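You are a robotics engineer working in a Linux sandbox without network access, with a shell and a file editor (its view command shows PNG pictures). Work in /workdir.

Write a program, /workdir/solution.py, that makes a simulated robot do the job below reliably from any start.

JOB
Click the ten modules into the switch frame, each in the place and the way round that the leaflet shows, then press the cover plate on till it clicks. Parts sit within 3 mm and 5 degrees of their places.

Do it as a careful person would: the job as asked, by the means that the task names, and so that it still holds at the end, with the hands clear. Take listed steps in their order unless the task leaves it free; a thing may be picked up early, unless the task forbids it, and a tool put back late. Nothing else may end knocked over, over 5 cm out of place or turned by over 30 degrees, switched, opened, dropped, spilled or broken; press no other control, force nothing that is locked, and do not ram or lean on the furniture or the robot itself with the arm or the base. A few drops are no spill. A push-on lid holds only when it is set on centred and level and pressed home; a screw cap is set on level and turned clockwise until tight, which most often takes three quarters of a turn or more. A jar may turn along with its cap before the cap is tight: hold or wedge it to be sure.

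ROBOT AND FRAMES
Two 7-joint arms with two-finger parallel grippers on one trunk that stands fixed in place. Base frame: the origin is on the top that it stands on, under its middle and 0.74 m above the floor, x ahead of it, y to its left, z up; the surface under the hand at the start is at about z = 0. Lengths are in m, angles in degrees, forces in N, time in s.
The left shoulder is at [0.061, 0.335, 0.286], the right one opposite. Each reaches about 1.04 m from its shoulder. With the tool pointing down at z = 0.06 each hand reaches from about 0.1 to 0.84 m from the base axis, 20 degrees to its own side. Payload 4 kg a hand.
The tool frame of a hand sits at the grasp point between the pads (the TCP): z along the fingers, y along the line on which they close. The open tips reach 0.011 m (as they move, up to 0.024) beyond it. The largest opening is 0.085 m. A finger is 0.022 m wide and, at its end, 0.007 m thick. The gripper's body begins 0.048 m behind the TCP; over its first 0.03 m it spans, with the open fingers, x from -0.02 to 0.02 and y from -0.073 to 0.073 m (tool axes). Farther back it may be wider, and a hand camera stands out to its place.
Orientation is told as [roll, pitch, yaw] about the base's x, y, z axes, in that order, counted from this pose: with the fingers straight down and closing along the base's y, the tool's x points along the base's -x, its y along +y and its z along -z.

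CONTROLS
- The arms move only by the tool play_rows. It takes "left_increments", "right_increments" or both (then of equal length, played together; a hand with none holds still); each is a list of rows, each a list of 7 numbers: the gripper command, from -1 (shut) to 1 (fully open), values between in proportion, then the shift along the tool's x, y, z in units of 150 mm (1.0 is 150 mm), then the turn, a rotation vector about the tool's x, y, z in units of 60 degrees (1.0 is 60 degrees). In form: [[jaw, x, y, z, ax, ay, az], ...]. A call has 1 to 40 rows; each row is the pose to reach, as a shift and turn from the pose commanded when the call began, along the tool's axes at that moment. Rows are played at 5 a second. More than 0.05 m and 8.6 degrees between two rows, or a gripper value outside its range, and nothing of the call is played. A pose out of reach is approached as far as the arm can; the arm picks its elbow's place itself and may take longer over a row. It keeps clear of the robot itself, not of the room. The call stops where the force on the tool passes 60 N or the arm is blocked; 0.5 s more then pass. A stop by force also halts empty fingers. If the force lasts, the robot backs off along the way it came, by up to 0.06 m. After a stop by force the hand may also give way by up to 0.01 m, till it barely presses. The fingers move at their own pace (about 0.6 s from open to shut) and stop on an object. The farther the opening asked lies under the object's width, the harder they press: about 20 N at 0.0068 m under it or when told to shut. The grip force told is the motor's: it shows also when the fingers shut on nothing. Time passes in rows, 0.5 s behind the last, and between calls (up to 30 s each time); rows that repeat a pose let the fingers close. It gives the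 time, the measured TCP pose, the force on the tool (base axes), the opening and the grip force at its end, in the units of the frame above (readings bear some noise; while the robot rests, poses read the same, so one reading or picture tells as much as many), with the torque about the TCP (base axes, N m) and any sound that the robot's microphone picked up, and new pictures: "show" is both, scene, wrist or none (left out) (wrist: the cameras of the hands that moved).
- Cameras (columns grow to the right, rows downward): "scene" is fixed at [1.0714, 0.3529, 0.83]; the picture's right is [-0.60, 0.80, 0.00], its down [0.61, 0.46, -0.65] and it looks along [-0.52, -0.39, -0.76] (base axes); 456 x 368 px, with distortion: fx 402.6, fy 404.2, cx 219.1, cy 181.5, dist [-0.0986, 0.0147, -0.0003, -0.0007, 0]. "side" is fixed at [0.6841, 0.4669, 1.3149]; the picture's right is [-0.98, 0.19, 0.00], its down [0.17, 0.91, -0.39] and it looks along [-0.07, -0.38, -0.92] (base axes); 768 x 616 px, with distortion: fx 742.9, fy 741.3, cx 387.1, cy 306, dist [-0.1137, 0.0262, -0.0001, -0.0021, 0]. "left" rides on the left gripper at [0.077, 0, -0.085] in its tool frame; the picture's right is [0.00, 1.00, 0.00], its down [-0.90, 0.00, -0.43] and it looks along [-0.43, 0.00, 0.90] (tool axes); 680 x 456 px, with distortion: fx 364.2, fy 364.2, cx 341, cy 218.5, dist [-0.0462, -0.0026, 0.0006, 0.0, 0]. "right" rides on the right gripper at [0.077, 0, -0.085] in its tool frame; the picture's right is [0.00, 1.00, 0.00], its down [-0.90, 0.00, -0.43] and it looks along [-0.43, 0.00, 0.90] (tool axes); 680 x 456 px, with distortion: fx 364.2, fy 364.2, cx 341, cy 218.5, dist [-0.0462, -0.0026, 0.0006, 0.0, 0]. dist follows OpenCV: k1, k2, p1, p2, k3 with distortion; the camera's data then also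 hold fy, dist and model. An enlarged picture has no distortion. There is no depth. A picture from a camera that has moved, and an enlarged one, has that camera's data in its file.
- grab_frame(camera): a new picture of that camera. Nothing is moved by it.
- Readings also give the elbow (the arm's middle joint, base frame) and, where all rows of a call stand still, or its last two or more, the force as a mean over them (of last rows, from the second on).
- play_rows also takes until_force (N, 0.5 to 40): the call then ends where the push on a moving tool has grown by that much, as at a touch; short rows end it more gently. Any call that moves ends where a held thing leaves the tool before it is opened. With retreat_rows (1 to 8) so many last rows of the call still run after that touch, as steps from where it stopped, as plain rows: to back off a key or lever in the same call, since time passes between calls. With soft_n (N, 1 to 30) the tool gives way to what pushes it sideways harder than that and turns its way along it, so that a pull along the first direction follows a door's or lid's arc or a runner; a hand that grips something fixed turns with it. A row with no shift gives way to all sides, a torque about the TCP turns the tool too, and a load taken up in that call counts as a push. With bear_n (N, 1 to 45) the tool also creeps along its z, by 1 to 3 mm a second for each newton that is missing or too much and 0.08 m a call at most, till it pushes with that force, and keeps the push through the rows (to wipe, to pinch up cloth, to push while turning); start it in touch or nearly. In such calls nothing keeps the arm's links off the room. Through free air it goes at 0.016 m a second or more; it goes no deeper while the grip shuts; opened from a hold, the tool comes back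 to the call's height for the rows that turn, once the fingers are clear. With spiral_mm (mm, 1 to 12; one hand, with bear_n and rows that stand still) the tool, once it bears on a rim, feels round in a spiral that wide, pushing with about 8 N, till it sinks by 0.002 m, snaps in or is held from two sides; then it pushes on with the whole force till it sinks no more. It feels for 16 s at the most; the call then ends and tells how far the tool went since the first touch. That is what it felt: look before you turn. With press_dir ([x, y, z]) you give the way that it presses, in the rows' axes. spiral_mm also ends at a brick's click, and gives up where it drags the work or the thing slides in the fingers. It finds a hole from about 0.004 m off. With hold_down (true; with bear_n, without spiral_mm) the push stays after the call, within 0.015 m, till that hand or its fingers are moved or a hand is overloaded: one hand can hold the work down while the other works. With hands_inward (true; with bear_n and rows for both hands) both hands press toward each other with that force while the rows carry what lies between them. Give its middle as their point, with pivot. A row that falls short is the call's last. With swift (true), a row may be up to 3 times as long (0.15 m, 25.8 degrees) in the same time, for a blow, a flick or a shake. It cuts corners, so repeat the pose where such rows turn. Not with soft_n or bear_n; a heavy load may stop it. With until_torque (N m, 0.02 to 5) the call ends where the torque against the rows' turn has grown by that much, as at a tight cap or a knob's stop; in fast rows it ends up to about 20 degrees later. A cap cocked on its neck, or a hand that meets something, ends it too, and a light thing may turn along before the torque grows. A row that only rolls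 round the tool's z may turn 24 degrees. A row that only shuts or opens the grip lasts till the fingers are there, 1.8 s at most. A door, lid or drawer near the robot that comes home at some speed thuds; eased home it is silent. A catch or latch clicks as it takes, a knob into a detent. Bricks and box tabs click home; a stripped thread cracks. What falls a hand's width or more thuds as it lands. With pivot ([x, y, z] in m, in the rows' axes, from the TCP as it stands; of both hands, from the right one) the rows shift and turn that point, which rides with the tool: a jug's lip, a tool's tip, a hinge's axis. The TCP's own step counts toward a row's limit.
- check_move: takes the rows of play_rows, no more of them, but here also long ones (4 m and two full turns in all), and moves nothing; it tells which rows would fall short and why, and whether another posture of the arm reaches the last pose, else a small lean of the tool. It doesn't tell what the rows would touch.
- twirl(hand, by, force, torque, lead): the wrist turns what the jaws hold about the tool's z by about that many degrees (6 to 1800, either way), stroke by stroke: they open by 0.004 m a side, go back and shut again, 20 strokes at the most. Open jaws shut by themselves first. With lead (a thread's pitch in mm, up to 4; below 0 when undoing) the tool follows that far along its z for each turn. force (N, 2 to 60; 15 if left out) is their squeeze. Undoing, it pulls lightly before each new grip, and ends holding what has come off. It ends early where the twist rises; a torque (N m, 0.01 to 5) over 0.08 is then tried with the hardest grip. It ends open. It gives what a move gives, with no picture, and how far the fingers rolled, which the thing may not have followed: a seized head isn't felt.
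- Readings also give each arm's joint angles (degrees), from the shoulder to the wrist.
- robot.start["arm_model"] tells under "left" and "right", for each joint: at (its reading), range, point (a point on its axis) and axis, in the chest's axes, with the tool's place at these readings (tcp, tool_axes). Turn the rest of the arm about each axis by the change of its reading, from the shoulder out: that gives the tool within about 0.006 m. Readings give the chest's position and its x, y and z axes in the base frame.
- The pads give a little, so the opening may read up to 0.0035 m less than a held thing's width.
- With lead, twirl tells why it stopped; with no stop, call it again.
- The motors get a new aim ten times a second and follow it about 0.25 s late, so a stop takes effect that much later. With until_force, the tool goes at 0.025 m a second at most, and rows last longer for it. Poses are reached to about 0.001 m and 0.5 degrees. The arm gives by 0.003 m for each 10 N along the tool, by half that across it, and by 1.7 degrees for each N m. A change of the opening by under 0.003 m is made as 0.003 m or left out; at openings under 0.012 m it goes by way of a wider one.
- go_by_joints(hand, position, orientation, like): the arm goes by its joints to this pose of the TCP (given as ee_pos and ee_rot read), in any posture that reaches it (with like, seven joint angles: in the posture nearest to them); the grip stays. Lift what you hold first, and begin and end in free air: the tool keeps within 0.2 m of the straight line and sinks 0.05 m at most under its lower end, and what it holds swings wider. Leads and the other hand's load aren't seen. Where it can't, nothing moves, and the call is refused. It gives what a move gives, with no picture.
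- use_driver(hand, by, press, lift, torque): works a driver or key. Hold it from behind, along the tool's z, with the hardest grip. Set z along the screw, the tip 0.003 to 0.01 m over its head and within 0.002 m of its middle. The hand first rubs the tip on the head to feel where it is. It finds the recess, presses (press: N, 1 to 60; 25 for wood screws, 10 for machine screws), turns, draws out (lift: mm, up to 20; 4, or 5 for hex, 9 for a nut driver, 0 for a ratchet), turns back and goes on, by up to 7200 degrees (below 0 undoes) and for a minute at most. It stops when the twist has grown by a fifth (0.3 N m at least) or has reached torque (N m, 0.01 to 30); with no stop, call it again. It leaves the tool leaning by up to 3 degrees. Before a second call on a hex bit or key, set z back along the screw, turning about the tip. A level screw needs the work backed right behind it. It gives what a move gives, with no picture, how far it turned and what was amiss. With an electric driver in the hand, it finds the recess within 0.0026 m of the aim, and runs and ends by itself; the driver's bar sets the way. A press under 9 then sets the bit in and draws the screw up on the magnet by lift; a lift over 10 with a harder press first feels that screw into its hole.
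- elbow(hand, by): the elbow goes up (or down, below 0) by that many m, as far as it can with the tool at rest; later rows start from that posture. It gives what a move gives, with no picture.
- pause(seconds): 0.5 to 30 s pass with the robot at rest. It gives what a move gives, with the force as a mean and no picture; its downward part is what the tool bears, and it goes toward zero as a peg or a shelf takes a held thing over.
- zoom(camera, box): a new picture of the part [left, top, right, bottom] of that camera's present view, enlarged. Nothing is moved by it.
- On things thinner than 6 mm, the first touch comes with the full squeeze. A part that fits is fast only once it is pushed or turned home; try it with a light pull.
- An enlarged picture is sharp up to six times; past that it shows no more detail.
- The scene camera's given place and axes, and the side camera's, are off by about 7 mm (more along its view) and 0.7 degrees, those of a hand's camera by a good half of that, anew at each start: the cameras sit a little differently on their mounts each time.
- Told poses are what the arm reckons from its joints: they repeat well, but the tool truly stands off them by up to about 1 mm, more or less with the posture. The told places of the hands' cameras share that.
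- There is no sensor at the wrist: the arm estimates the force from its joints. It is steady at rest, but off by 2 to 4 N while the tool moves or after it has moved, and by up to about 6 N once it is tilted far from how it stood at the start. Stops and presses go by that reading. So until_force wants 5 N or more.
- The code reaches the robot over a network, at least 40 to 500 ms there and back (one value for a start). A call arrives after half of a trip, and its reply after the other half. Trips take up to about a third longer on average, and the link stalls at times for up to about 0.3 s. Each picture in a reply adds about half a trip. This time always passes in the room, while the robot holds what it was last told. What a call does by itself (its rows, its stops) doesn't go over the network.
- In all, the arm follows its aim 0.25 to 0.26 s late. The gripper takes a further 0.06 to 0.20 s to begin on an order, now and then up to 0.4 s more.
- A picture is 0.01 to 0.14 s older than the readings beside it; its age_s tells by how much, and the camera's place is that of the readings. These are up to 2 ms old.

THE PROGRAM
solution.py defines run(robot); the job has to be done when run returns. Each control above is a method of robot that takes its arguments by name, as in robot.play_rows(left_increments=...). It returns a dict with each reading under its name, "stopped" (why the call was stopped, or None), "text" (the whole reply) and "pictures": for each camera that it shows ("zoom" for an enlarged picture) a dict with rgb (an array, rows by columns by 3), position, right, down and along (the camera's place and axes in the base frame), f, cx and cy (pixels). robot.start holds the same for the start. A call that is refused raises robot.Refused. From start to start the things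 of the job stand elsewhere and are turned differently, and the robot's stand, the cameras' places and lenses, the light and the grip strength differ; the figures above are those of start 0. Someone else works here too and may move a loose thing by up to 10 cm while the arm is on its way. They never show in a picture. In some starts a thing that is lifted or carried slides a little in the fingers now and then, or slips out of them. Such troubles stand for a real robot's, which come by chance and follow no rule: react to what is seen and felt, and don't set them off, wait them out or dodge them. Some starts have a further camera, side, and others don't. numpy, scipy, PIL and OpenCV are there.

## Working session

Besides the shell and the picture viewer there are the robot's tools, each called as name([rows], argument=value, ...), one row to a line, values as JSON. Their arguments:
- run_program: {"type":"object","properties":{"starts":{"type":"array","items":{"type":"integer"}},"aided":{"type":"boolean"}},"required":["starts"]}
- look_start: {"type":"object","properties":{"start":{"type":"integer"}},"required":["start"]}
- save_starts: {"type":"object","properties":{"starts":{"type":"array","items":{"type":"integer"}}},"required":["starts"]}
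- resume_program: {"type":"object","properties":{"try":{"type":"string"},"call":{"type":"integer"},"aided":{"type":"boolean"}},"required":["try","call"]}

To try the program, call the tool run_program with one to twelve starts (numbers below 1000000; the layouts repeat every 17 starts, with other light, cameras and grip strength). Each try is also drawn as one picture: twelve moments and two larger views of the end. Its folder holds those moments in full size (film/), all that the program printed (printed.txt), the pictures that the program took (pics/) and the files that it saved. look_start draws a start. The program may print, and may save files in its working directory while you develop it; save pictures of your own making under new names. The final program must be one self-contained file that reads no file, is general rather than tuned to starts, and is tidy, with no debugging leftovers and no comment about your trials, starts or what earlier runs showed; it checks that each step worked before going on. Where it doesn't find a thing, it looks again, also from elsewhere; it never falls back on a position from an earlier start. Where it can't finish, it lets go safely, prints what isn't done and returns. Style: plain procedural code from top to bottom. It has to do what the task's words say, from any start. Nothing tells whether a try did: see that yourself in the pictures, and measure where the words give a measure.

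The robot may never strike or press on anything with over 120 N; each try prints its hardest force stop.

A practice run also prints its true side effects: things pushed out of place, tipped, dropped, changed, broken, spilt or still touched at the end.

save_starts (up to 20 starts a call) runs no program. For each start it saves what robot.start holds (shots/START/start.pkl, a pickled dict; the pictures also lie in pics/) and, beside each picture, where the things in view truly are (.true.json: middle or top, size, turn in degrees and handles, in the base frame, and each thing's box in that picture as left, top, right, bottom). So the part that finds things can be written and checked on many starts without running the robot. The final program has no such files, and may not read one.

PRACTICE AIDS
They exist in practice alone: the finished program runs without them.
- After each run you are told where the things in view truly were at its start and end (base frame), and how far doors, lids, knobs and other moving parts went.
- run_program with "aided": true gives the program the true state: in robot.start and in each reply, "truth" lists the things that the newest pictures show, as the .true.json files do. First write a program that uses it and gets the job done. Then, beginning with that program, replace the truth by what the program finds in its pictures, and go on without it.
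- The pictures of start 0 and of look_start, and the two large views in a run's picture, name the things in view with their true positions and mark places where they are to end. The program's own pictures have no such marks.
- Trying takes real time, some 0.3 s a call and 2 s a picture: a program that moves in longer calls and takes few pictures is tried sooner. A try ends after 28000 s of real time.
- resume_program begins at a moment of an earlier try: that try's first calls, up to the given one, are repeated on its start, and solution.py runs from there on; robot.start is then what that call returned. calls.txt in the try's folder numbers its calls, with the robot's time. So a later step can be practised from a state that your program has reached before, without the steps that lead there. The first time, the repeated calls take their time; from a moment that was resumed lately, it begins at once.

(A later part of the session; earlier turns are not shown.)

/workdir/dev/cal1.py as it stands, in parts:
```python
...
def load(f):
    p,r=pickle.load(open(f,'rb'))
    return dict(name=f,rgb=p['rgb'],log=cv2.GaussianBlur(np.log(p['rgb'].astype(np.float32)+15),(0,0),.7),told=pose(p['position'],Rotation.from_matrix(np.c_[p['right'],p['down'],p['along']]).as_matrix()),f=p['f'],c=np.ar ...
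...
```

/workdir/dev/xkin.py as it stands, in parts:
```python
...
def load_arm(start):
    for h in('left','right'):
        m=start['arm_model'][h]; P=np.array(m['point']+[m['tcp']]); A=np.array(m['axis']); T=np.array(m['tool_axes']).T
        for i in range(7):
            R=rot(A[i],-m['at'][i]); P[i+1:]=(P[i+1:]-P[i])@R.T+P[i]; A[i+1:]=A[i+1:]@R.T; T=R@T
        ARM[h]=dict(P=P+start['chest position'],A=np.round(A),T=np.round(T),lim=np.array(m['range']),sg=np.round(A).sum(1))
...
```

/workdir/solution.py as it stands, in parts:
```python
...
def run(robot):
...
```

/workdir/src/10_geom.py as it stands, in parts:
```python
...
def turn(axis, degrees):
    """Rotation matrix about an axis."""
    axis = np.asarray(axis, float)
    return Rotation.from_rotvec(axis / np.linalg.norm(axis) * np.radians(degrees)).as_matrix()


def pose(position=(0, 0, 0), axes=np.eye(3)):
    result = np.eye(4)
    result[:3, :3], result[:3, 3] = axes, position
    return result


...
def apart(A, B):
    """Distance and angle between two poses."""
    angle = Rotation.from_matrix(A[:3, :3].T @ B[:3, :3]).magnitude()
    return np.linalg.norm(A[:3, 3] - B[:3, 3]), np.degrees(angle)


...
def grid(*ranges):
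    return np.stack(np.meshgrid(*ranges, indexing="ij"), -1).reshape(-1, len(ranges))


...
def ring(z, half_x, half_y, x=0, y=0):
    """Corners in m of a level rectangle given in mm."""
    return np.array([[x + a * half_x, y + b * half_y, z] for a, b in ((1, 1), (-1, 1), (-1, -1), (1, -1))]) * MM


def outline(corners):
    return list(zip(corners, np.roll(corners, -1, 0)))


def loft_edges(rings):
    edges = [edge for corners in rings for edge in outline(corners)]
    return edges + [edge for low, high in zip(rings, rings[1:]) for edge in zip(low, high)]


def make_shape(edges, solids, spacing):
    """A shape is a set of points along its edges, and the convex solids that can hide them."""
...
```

View /workdir/view/a.png

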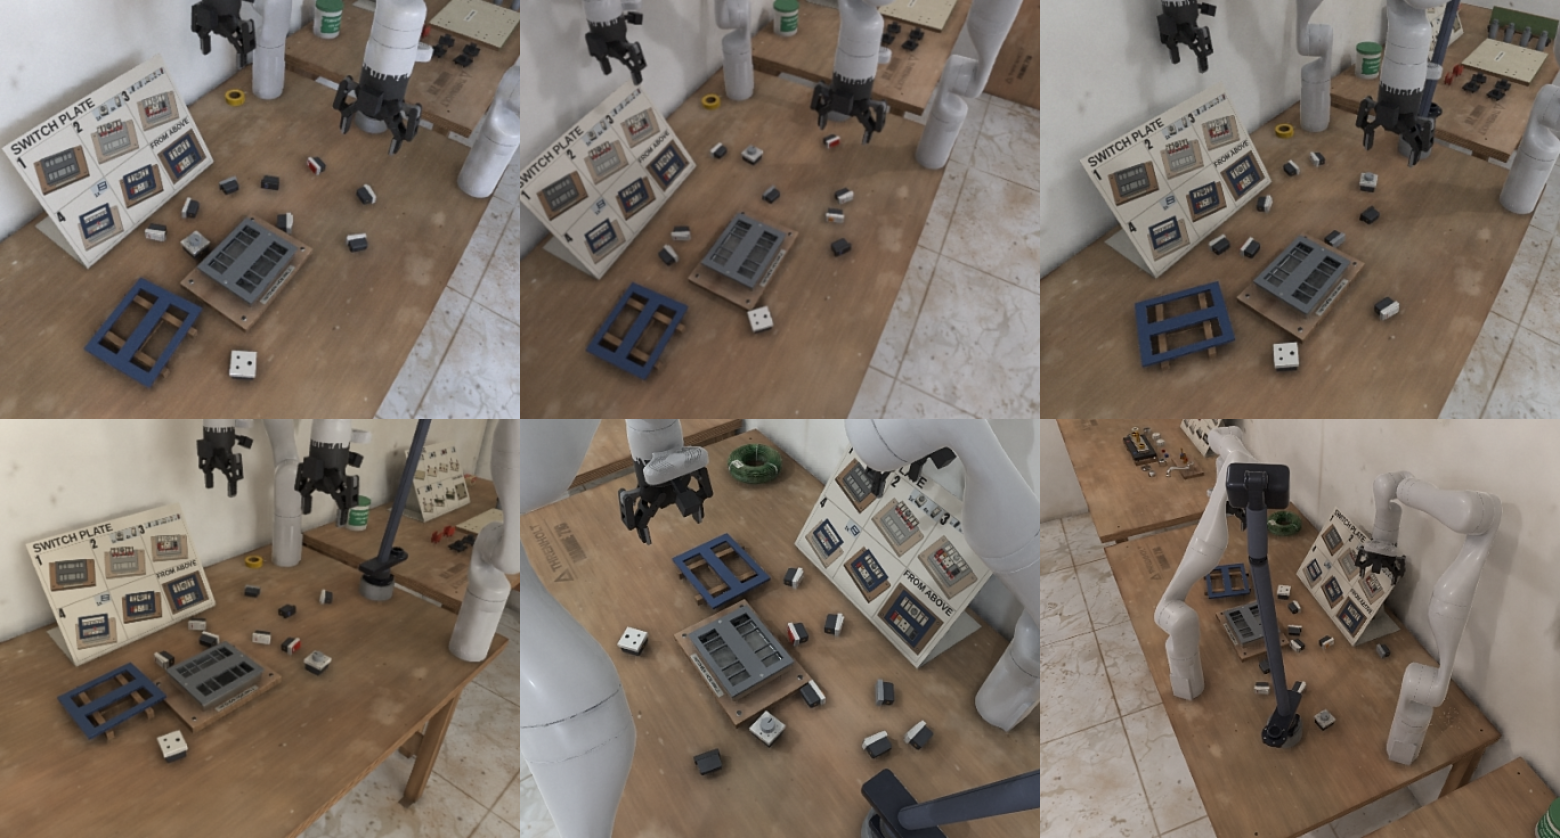

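```bash
cd /workdir && ls runs/007_start0/pics | head -30 | tr '\n' ' '; cat runs/007_start0/pics/$(ls runs/007_start0/pics | grep zoom | grep json | head -1); echo; head -12 runs/007_start0/calls.txt | cut -c1-200; df -h /workdir | tail -1; python3 - <<'E'
import pickle
p,r=pickle.load(open('/workdir/runs/007_start0/az8.pkl','rb')); print(r['text']); print({k:v for k,v in p.items() if k!='rgb'})
E
grep -n '>>' runs/007_start0/printed.txt | cut -c1-420 | tail -12
```

```text
000_left.json 000_left.png 000_right.json 000_right.png 000_scene.json 000_scene.png 000_side.json 000_side.png 024_left.json 024_left.png 027_left.json 027_left.png 029_left.json 029_left.png 032_left.json 032_left.png 033_zoom.json 033_zoom.png 036_left.json 036_left.png 037_zoom.json 037_zoom.png 043_left.json 043_left.png 046_left.json 046_left.png 047_zoom.json 047_zoom.png 052_left.json 052_left.png {"position": [0.3352, 0.0698, 0.1255], "right": [-0.7755, 0.6314, -0.0013], "down": [0.2687, 0.3319, 0.9042], "along": [0.5713, 0.7009, -0.427], "f": 846.1, "cx": 342.2, "cy": 82.7, "age_s": 0.039}
1 2.4 s go_by_joints
2 11.3 s go_by_joints
3 13.0 s play_rows
4 18.4 s play_rows
5 19.6 s pause
6 20.4 s play_rows
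7 21.4 s go_by_joints
8 23.1 s play_rows
9 27.9 s play_rows
10 29.1 s pause
11 30.0 s play_rows
12 31.0 s go_by_joints
/dev/vda        252G  1.9G   80G   3% /
t: 80.4
left_ee_pos: [0.5634, -0.0139, 0.0991]
left_ee_rot: [0.0, 0.0, 179.8]
left_contact_force: [1.4, 1.2, 0.8]
left_moment: [-0.28, 0.21, 0.02]
left_finger_gap: 0.0445
left_finger_force: 19.2
left_joint angles: [40.3, 51.5, 13.0, 65.6, -11.3, 64.1, -26.9]
left_elbow: [0.315, 0.1209, 0.547]
right_ee_pos: [0.2502, -0.2496, 0.3502]
right_ee_rot: [0.0, 0.1, 0.1]
right_contact_force: [0.7, -0.8, 0.8]
right_moment: [0.08, 0.3, -0.18]
right_finger_gap: 0.0852
right_finger_force: 0.1
right_joint angles: [-0.5, -14.9, -16.0, 110.2, -4.1, 84.3, 165.6]
right_elbow: [-0.0499, -0.3348, 0.692]
left joints allow a turn about the tool's z of: [240.0, -170.0]
chest position: [0.0001, 0.0001, 0.2856]
chest axes: [[1.0, 0.0, 0.0], [0.0, 1.0, 0.0], [0.0, 0.0, 1.0]]
{'position': array([ 0.64  , -0.0133,  0.1836]), 'right': array([-4.5e-03, -1.0e+00,  6.0e-04]), 'down': array([-0.9026,  0.0044,  0.4306]), 'along': array([-0.4306,  0.0015, -0.9026]), 'f': 729.4, 'cx': 342.0, 'cy': 150.2, 'age_s': 0.042}
41:   >> ['t: 73.8', 'left_ee_pos: [0.5494, 0.2198, 0.0456]', 'left_contact_force: [0.9, 1.9, 1.6]', 'left_mean force: [0.93, 1.97, 1.65]', 'left_finger_gap: 0.0445', 'left_finger_force: 19.3', "left joints allow a turn about the tool's z of: [240.0, -210.0]"]
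47:   >> ['t: 82.8', 'left_ee_pos: [0.5633, -0.0134, 0.0935]', 'left_contact_force: [0.6, 1.0, 1.8]', 'left_finger_gap: 0.0445', 'left_finger_force: 19.3', "left joints allow a turn about the tool's z of: [240.0, -170.0]", "stopped in row 5 (left hand): the force on the tool changed by as much as was asked; the commanded pose now lies on the row's line, as far along as the tool got"]
49:   >> ['t: 84.9', 'left_ee_pos: [0.5636, -0.0136, 0.0934]', 'left_contact_force: [-2.0, 2.7, 10.7]', 'left_finger_gap: 0.0445', 'left_finger_force: 20.1', "left joints allow a turn about the tool's z of: [240.0, -170.0]"]
50:   >> ['t: 86.1', 'left_ee_pos: [0.5638, -0.0137, 0.0934]', 'left_contact_force: [-1.3, 2.0, 10.2]', 'left_mean force: [-1.27, 1.96, 9.64]', 'left_finger_gap: 0.0445', 'left_finger_force: 19.8']
52:   >> ['t: 88.2', 'left_ee_pos: [0.5646, -0.0142, 0.0935]', 'left_contact_force: [-3.7, 4.4, 18.1]', 'left_finger_gap: 0.0445', 'left_finger_force: 19.6', "left joints allow a turn about the tool's z of: [240.0, -170.0]"]
53:   >> ['t: 89.4', 'left_ee_pos: [0.5647, -0.0143, 0.0935]', 'left_contact_force: [-2.8, 3.2, 18.1]', 'left_mean force: [-3.01, 3.41, 18.09]', 'left_finger_gap: 0.0445', 'left_finger_force: 20.1']
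55:   >> ['t: 91.5', 'left_ee_pos: [0.5634, -0.0145, 0.0883]', 'left_contact_force: [-5.0, 3.8, 19.7]', 'left_finger_gap: 0.0445', 'left_finger_force: 19.6', "left joints allow a turn about the tool's z of: [240.0, -170.0]"]
56:   >> ['t: 92.7', 'left_ee_pos: [0.5619, -0.0144, 0.0858]', 'left_contact_force: [-5.1, 3.2, 17.4]', 'left_mean force: [-5.4, 3.37, 17.58]', 'left_finger_gap: 0.0445', 'left_finger_force: 19.7']
58:   >> ['t: 94.2', 'left_ee_pos: [0.5619, -0.0144, 0.0856]', 'left_contact_force: [0.7, 0.4, 0.3]', 'left_mean force: [0.6, 0.7, 0.67]', 'left_finger_gap: 0.0595', 'left_finger_force: 0.1', "left joints allow a turn about the tool's z of: [240.0, -170.0]"]
60:   >> ['t: 95.3', 'left_ee_pos: [0.5643, -0.0117, 0.1118]', 'left_contact_force: [0.3, -0.8, 0.6]', 'left_finger_gap: 0.0595', 'left_finger_force: 0.1', "left joints allow a turn about the tool's z of: [230.0, -170.0]"]
64:   >> ['t: 100.8', 'left_ee_pos: [0.5667, -0.014, 0.0933]', 'left_contact_force: [-2.8, 4.1, 30.1]', 'left_mean force: [-2.34, 3.59, 25.51]', 'left_finger_gap: 0.0', 'left_finger_force: 10.3', "left joints allow a turn about the tool's z of: [240.0, -170.0]"]
66:   >> ['t: 101.7', 'left_ee_pos: [0.5593, -0.0116, 0.1018]', 'left_contact_force: [0.7, 0.5, -1.0]', 'left_finger_gap: 0.0', 'left_finger_force: 15.3', "left joints allow a turn about the tool's z of: [240.0, -170.0]"]
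```

```bash
cd /workdir && cat > src/00_head.py <<'E'
"""Clicks ten modules into a switch frame as its leaflet shows, then presses the cover plate on.

Lengths are in m unless marked mm, angles in degrees. A pose is a 4 x 4 matrix in the base frame.
"""
from types import SimpleNamespace

import cv2
import numpy as np
from numpy.lib.stride_tricks import sliding_window_view
from scipy.optimize import least_squares
from scipy.spatial import ConvexHull
from scipy.spatial.transform import Rotation

MM = 0.001
X, Y, Z = np.eye(3)
HANDS = ("left", "right")
DOWN = np.diag([-1.0, 1.0, -1.0])  # the tool's axes at zero roll, pitch and yaw
FULL_OPENING = 0.0852

# The leaflet, with the frame's label toward the reader: the top row, then the bottom row, left to right.
LEAFLET_ROWS = (("light switch", "light switch", "fan regulator", "light switch", "light switch"),
                ("power switch", "indicator", "socket", "blank", "charger"))

# All that is known of the robot and the room; run() fills it.
world = SimpleNamespace()


class Setback(Exception):
    """A step did not work out."""


E
cat > src/20_parts.py <<'E'


# ---------------------------------------------------------------- the parts

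# A module's origin is the middle of its back, z points to its face and y to the top of its face.
FLANGE_LOW, FLANGE_HIGH, FLANGE_LENGTH = 22 * MM, 31 * MM, 44.6 * MM
WIDER = 11.25  # mm on either side, for a double module


def module_shape(wider):
    body = [ring(0, 7.7 + wider, 17.4), ring(4, 9.3 + wider, 19), ring(22, 9.3 + wider, 19)]
    flange = [ring(22, 11 + wider, 22.3), ring(30, 11 + wider, 22.3), ring(31, 10 + wider, 21.3)]
    return make_shape(loft_edges(body[1:]) + outline(body[0]) + loft_edges(flange[:2]), [body, flange], 3 * MM)


MODULE = {False: module_shape(0), True: module_shape(WIDER)}  # by whether it is a double one

# The frame's origin is the middle of its top, y points away from its label.
FRAME_HEIGHT, BOARD_HEIGHT = 48.4 * MM, 12 * MM
ROW_Y, SLOT_X = (36, -36), (-56.25, -33.75, 0, 33.75, 56.25)  # mm
PLATE = [ring(0, 83, 68), ring(-5, 83, 68)]
OPENINGS = [ring(0, 9.7 if x else 21, 19.4, x, y) for y in ROW_Y for x in SLOT_X]
FRAME = make_shape([edge for corners in PLATE + OPENINGS for edge in outline(corners)], [PLATE], 5 * MM)

# The cover's origin is the middle of its top.
COVER_THICKNESS, COVER_REST_HEIGHT, COVER_BAR = 8 * MM, 18 * MM, 26.2 * MM
SLAB = [ring(0, 89, 74), ring(-8, 89, 74)]
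WINDOWS = [ring(0, 68, 22.9, 0, y) for y in ROW_Y]
COVER = make_shape([edge for corners in SLAB + WINDOWS for edge in outline(corners)], [SLAB], 5 * MM)

# The leaflet's origin is the middle of its front foot, y points to its back.
LEAFLET_WIDTH, LEAFLET_DEPTH, LEAFLET_HEIGHT, LEAFLET_LEAN = 0.42, 0.193, 0.265, 25


def rest_poses():
    """The ways in which a module can lie, with its lowest point at z = 0 and its middle over the origin."""
    ways = {"upright": np.eye(3), "side": turn(Y, 84.6), "end": turn(X, 79.6), "face": turn(Y, 180)}
    poses = {}
    for double, shape in MODULE.items():
        for way, axes in ways.items():
            corners = np.vstack(shape["corners"]) @ axes.T
            low, high = corners.min(0), corners.max(0)
            poses[double, way] = pose(-np.append((low + high)[:2] / 2, low[2]), axes)
    return poses


REST = rest_poses()
E
cat > src/30_arm.py <<'E'


# ---------------------------------------------------------------- the arms and what they must not touch

def read_arm(model, chest):
    """Shoulder, link lengths and joint senses, found by turning all joints of the model back to zero."""
    points, axes = np.array(model["point"] + [model["tcp"]]), np.array(model["axis"])
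    tool_axes = np.array(model["tool_axes"]).T
    for i, angle in enumerate(model["at"]):
        back = turn(axes[i], -angle)
        points[i + 1:] = (points[i + 1:] - points[i]) @ back.T + points[i]
        axes[i + 1:] = axes[i + 1:] @ back.T
        tool_axes = back @ tool_axes
    points += chest
    return SimpleNamespace(shoulder=np.append(points[0, :2], points[1, 2]), lengths=np.diff(points[1::2, 2]),
                           senses=axes.round().sum(1), tool_axes=tool_axes.round(), limits=np.array(model["range"]))


def forward(hand, postures):
    """Elbows, wrists and tool poses for rows of joint angles."""
    arm = world.arms[hand]
    angles = np.atleast_2d(postures) * arm.senses
    upper = Rotation.from_euler("ZYZ", angles[:, :3], degrees=True).as_matrix()
    lower = upper @ Rotation.from_rotvec(angles[:, 3:4] * Y, degrees=True).as_matrix()
    last = lower @ Rotation.from_euler("ZYZ", angles[:, 4:], degrees=True).as_matrix()
    elbows = arm.shoulder + arm.lengths[0] * upper[:, :, 2]
    wrists = elbows + arm.lengths[1] * lower[:, :, 2]
    tools = np.tile(np.eye(4), (len(angles), 1, 1))
    tools[:, :3, :3], tools[:, :3, 3] = last @ arm.tool_axes, wrists + arm.lengths[2] * last[:, :, 2]
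    return elbows, wrists, tools


def ball_joint_angles(axes):
    """Both sets of z-y-z angles that give these axes."""
    angles = np.degrees([np.arctan2(axes[:, 1, 2], axes[:, 0, 2]), np.arccos(np.clip(axes[:, 2, 2], -1, 1)),
                         np.arctan2(axes[:, 2, 1], -axes[:, 2, 0])]).T
    return angles, angles * [1, -1, 1] + [180, 0, 180]


def backward(hand, T):
    """Rows of joint angles that put the tool at T, with the elbow at various places."""
    arm = world.arms[hand]
    first, second, third = arm.lengths
    span = T[:3, 3] - third * T[:3, 2] - arm.shoulder
    length = np.linalg.norm(span)
    if not 0.25 < length < first + second - 0.008:
        return np.zeros((0, 7))
    along = span / length
    across = np.cross(along, Z) / np.linalg.norm(along[:2])
    foot = (first ** 2 + length ** 2 - second ** 2) / (2 * length)
    swivel = np.radians(np.arange(-65, 66, 10))[:, None]
    elbows = foot * along + np.sqrt(first ** 2 - foot ** 2) * (
        np.cos(swivel) * np.cross(across, along) + np.sin(swivel) * across)
    upper, lower = elbows / first, (span - elbows) / second
    hinge = np.cross(upper, lower)
    hinge /= np.linalg.norm(hinge, axis=1, keepdims=True)
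    bend = np.degrees(np.arccos(np.sum(upper * lower, 1, keepdims=True)))
    shoulders = ball_joint_angles(np.stack([np.cross(hinge, upper), hinge, upper], 2))
    wrists = ball_joint_angles(np.stack([np.cross(hinge, lower), hinge, lower], 1) @ T[:3, :3] @ arm.tool_axes.T)
    postures = (np.vstack([np.hstack([a, bend, b]) for a in shoulders for b in wrists]) * arm.senses + 180) % 360 - 180
    return postures[within_limits(hand, postures)]


def within_limits(hand, postures):
    low, high = world.arms[hand].limits.T
    return np.all((postures > low + 7) & (postures < high - 7), -1)


def tip_depth(gap):
    """How far the fingertips reach beyond the TCP at this opening."""
    return (np.sqrt(57 ** 2 - (gap / MM / 2 - 6.1) ** 2) - 32.8) * MM


def hand_balls(gap):
    """The hand as balls in the tool frame: rows of x, y, z and radius."""
    half, tip = gap / MM / 2, tip_depth(gap) / MM
    finger = [(x, half + 3.5, tip - z, 3.5) for x in (-7.5, 0, 7.5) for z in (3.5, 10, 17, 24, 31)]
    finger += [(x, half + y, tip, 0) for x in (-11, 11) for y in (0, 7)]
    finger += [(x, half + 8, tip - z, 5.5) for x in (-3.5, 3.5) for z in (11, 20, 29, 38)]
    finger += [(0, half + 16, tip - 55, 19), (0, 52 + half / 5, -75, 18), (0, 18, -72, 27), (55, 25, -157, 28)]
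    body = [(-43, 0, -104, 24), (81, 0, -101, 23)] + [(0, 0, -z, 42) for z in range(120, 310, 30)]
    return np.vstack([finger, np.multiply(finger, [1, -1, 1, 1]), body]) * MM


def placed(T, balls):
    """Balls given in the frame of T, for one pose or a stack of them."""
    middles = balls[:, :3] @ np.swapaxes(T[..., :3, :3], -1, -2) + T[..., None, :3, 3]
    return np.concatenate([middles, np.broadcast_to(balls[:, 3:], middles[..., :1].shape)], -1)


def link_balls(hand, postures):
    """Upper arm and forearm as balls, one set for each posture."""
    elbows, wrists, _ = forward(hand, postures)
    shoulder = world.arms[hand].shoulder
    middles = np.concatenate([np.linspace(shoulder + 0.4 * (elbows - shoulder), elbows, 6, axis=1),
                              np.linspace(elbows, wrists, 7, axis=1)], 1)
    return np.concatenate([middles, np.full(middles[..., :1].shape, 0.058)], -1)


def block(T, low, high):
    """An obstacle: the box between two corners in the frame of T, as its pose and half sizes."""
    return T @ pose(np.add(low, high) / 2), np.subtract(high, low) / 2


def beam(a, b, radius):
    """An obstacle round the line from a to b."""
    axes = Rotation.align_vectors([b - a], [Z])[0].as_matrix()
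    return block(pose(a, axes), (-radius,) * 3, (radius, radius, np.linalg.norm(b - a) + radius))


def module_block(module):
    half = (11 + WIDER * module.double) * MM
    height = FLANGE_HIGH + (12 if module.double else 4) * MM
    return block(module.pose, (-half, -FLANGE_LENGTH / 2, 0), (half, FLANGE_LENGTH / 2, height))


def fixed_blocks():
    """The robot's stand, and the frame, cover and leaflet as far as they have been found."""
    blocks = [block(pose(), (-0.06, -0.06, 0), (0.06, 0.06, 0.1)), block(pose(), (-0.25, -0.04, 0.1), (0.04, 0.04, 1.2))]
    blocks += [beam(arm.shoulder * [1, 1, 0], arm.shoulder, 0.052) for arm in world.arms.values()]
    if world.frame is not None:
        blocks.append(block(world.frame, (-0.083, -0.068, -FRAME_HEIGHT), (0.083, 0.068, 0)))
        blocks.append(block(world.frame, (-0.12, -0.085, -FRAME_HEIGHT), (0.12, 0.085, BOARD_HEIGHT - FRAME_HEIGHT + 2 * MM)))
    if world.cover is not None:
        blocks.append(block(world.cover, (-0.089, -0.085, -world.cover[2, 3]), (0.089, 0.085, 0)))
    if world.leaflet is not None:
        half, slant = LEAFLET_WIDTH / 2 + 0.005, LEAFLET_HEIGHT / np.cos(np.radians(LEAFLET_LEAN))
        blocks.append(block(world.leaflet @ pose(axes=turn(X, -LEAFLET_LEAN)), (-half, 0, 0), (half, 0.01, slant)))
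        blocks.append(block(world.leaflet, (-half, 0.12, 0), (half, LEAFLET_DEPTH, LEAFLET_HEIGHT)))
        blocks.append(block(world.leaflet, (-half, 0.06, 0), (half, 0.12, LEAFLET_HEIGHT / 2)))
    return blocks


def obstacles(hand, spare=None):
    """All that this hand and its arm must keep clear of; spare is a module to leave out."""
    other = other_hand(hand)
    elbow, wrist, T = (each[0] for each in forward(other, joints(other)))
    blocks = [block(pose(), (-2, -2, -1), (2, 2, 0)), block(world.wall, (-2, 0, 0), (2, 1, 2)),
              beam(world.arms[other].shoulder, elbow, 0.07), beam(elbow, wrist, 0.07),
              block(T, (-0.07, -0.1, -0.31), (0.12, 0.1, 0.04))]
    blocks += fixed_blocks() + world.clutter
    blocks += [module_block(module) for module in world.modules if module is not spare]
    return stacked(blocks)


def stacked(blocks):
    poses, halves = (np.array(each) for each in zip(*blocks))
    return np.linalg.inv(poses), halves


def clearance(balls, blocks):
    """The least distance from each set of balls to the stacked blocks."""
    backs, halves = blocks
    local = (balls[..., :3] @ backs[:, :3, :3].reshape(-1, 3).T).reshape(*balls.shape[:-1], -1, 3) + backs[:, :3, 3]
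    beyond = np.abs(local) - halves
    distance = np.linalg.norm(np.maximum(beyond, 0), axis=-1) + np.minimum(beyond.max(-1), 0)
    return (distance.min(-1) - balls[..., 3]).min(-1)


def best_posture(hand, T, blocks, near):
    """The easiest posture for this tool pose that keeps the arm clear, and its cost; near is the posture before."""
    postures = backward(hand, T)
    if not len(postures):
        return None, np.inf
    room = clearance(link_balls(hand, postures), blocks)
    low, high = world.arms[hand].limits.T
    spare = np.minimum(postures - low, high - postures)
    elbows = forward(hand, postures)[0]
    cost = (np.abs(postures - near).max(1) / 100 + np.abs(postures - near).sum(1) / 400
            + 12 * (elbows[:, 2].max() - elbows[:, 2]) + 30 * np.maximum(0.1 - room, 0)
            + np.maximum(28 - spare, 0).sum(1) / 10 + np.maximum(45 - postures[:, 3], 0) / 15
            + np.maximum(20 - np.abs(postures[:, 5]), 0) / 10 + np.where(room < 0.025, np.inf, 0))
    return postures[cost.argmin()], cost.min()


def way_is_free(hand, start, end, balls, blocks, margin):
    """Whether the straight line in joint angles is clear, and direct enough for go_by_joints."""
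    postures = np.linspace(start, end, int(np.abs(end - start).max() / 3) + 8)
    tools = forward(hand, postures)[2]
    track = tools[:, :3, 3]
    if (np.linalg.norm(track - np.linspace(track[0], track[-1], len(track)), axis=1).max() > 0.17
            or track[:, 2].min() < min(track[0, 2], track[-1, 2]) - 0.035):
        return False
    return (clearance(link_balls(hand, postures), blocks).min() > margin[1]
            and clearance(placed(tools, balls), blocks).min() > margin[0])


def plan_way(hand, goal, balls, blocks, detour):
    """Postures that lead from the present one to the goal; with detour, not straight there."""
    start = joints(hand)
    ends = np.array([start, goal])
    margin = (min(0.03, clearance(placed(forward(hand, ends)[2], balls), blocks).min() - 0.006),
              min(0.04, clearance(link_balls(hand, ends), blocks).min() - 0.006))
    if not detour and way_is_free(hand, start, goal, balls, blocks, margin):
        return [goal]
    trees = [[start]], [[goal]]
    for spread in np.repeat([8, 15, 25, 40], 3):
        vias = start + world.random.uniform(0, 1, (60, 1)) * (goal - start) + world.random.normal(0, spread, (60, 7))
        vias = vias[within_limits(hand, vias)]
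        tools = forward(hand, vias)[2]
        vias = vias[(clearance(placed(tools, balls), blocks) > 0.05) & (tools[:, 2, 2] < -0.4)]
        for via in sorted(vias, key=lambda q: np.abs(q - start).max() + np.abs(q - goal).max()):
            links = [next((way for way in tree[:1] + sorted(tree[1:], key=lambda way: np.abs(way[-1] - via).sum())[:2]
                           if way_is_free(hand, way[-1], via, balls, blocks, margin)), None) for tree in trees]
            if all(links):
                return links[0][1:] + [via] + links[1][::-1]
            for tree, way in zip(trees, links):
                if way:
                    tree.append(way + [via])
    raise Setback("no free way for the arm")
E
cat > src/40_move.py <<'E'


# ---------------------------------------------------------------- moving

def command(name, **arguments):
    """Calls the robot and keeps its readings."""
    try:
        reply = getattr(world.robot, name)(**arguments)
    except world.robot.Refused as refusal:
        raise Setback(f"{name} was refused: {refusal}") from None
    world.now.update(reply)
    return reply


def other_hand(hand):
    return HANDS[hand == HANDS[0]]


def tool(hand):
    axes = Rotation.from_euler("xyz", world.now[hand + "_ee_rot"], degrees=True).as_matrix()
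    return pose(world.now[hand + "_ee_pos"], axes @ DOWN)


def joints(hand):
    return np.array(world.now[hand + "_joint angles"], float)


def opening(hand):
    return world.now[hand + "_finger_gap"]


def slide(hand, T=None, gap=None, step=0.02, rest=2, **options):
    """Moves the tool straight to T, with the fingers told to take this gap, and lets it come to rest."""
    if gap is not None:
        world.gaps[hand] = gap
    change = np.eye(4) if T is None else np.linalg.inv(tool(hand)) @ T
    shift, twist = change[:3, 3], Rotation.from_matrix(change[:3, :3]).as_rotvec(degrees=True)
    count = int(min(max(np.linalg.norm(shift) / step, np.linalg.norm(twist) / 4), 39 - rest)) + 1
    jaw = 2 * world.gaps[hand] / FULL_OPENING - 1
    rows = [np.r_[jaw, part * shift / 0.15, part * twist / 60].tolist()
            for part in np.minimum(np.arange(1, count + rest + 1) / count, 1)]
    return command("play_rows", **{hand + "_increments": rows}, **options)


def slide_exactly(hand, T, **options):
    for _ in range(3):
        distance, angle = apart(tool(hand), T)
        if distance < 0.5 * MM and angle < 0.4:
            return
        if slide(hand, T, **options)["stopped"]:
            raise Setback("the hand met something")


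def travel(hand, T, posture, load=np.zeros((0, 4))):
    """Goes through free air to the tool pose T; load is what the hand holds, as balls in the tool frame."""
    balls = np.vstack([hand_balls(opening(hand)), load])
    for attempt in range(4):
        way = plan_way(hand, posture, balls, obstacles(hand), detour=attempt > 0)
        try:
            for like, goal in zip(way, list(forward(hand, way)[2][:-1]) + [T]):
                angles = Rotation.from_matrix(goal[:3, :3] @ DOWN).as_euler("xyz", degrees=True)
                reply = command("go_by_joints", hand=hand, position=goal[:3, 3].tolist(),
                                orientation=angles.tolist(), like=like.tolist())
                if reply["stopped"]:
                    break
        except Setback:
            continue
        if apart(tool(hand), T)[0] > 0.01:
            raise Setback("the arm was stopped on its way")
        return
    raise Setback("the arm found no way")


def park(hand):
    """Draws the hand up beside its own shoulder, out of the other one's way."""
    shoulder = world.arms[hand].shoulder
    blocks = obstacles(hand)
    choices = []
    for ahead, outward, yaw in grid([0.27], [0.16, 0.08, 0, -0.08], range(0, 360, 45)):
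        T = pose(shoulder + [ahead, outward * np.sign(shoulder[1]), 0.12], turn(Z, yaw) @ DOWN)
        if clearance(placed(T, hand_balls(opening(hand))), blocks) > 0.05:
            posture, cost = best_posture(hand, T, blocks, joints(hand))
            choices.append((cost - 8 * outward, T, posture))
    _, T, posture = cheapest(choices, "no place to park the arm")
    travel(hand, T, posture)
    world.parked.add(hand)


def take_turn(hand):
    """Makes this hand the working one."""
    if other_hand(hand) not in world.parked:
        park(other_hand(hand))
    world.parked.discard(hand)


def cheapest(choices, complaint):
    """The choice with the lowest cost, which is its first entry."""
    best = min(choices, key=lambda choice: choice[0], default=(np.inf,))
    if best[0] == np.inf:
        raise Setback(complaint)
    return best
E
```

```text
(no output)
```

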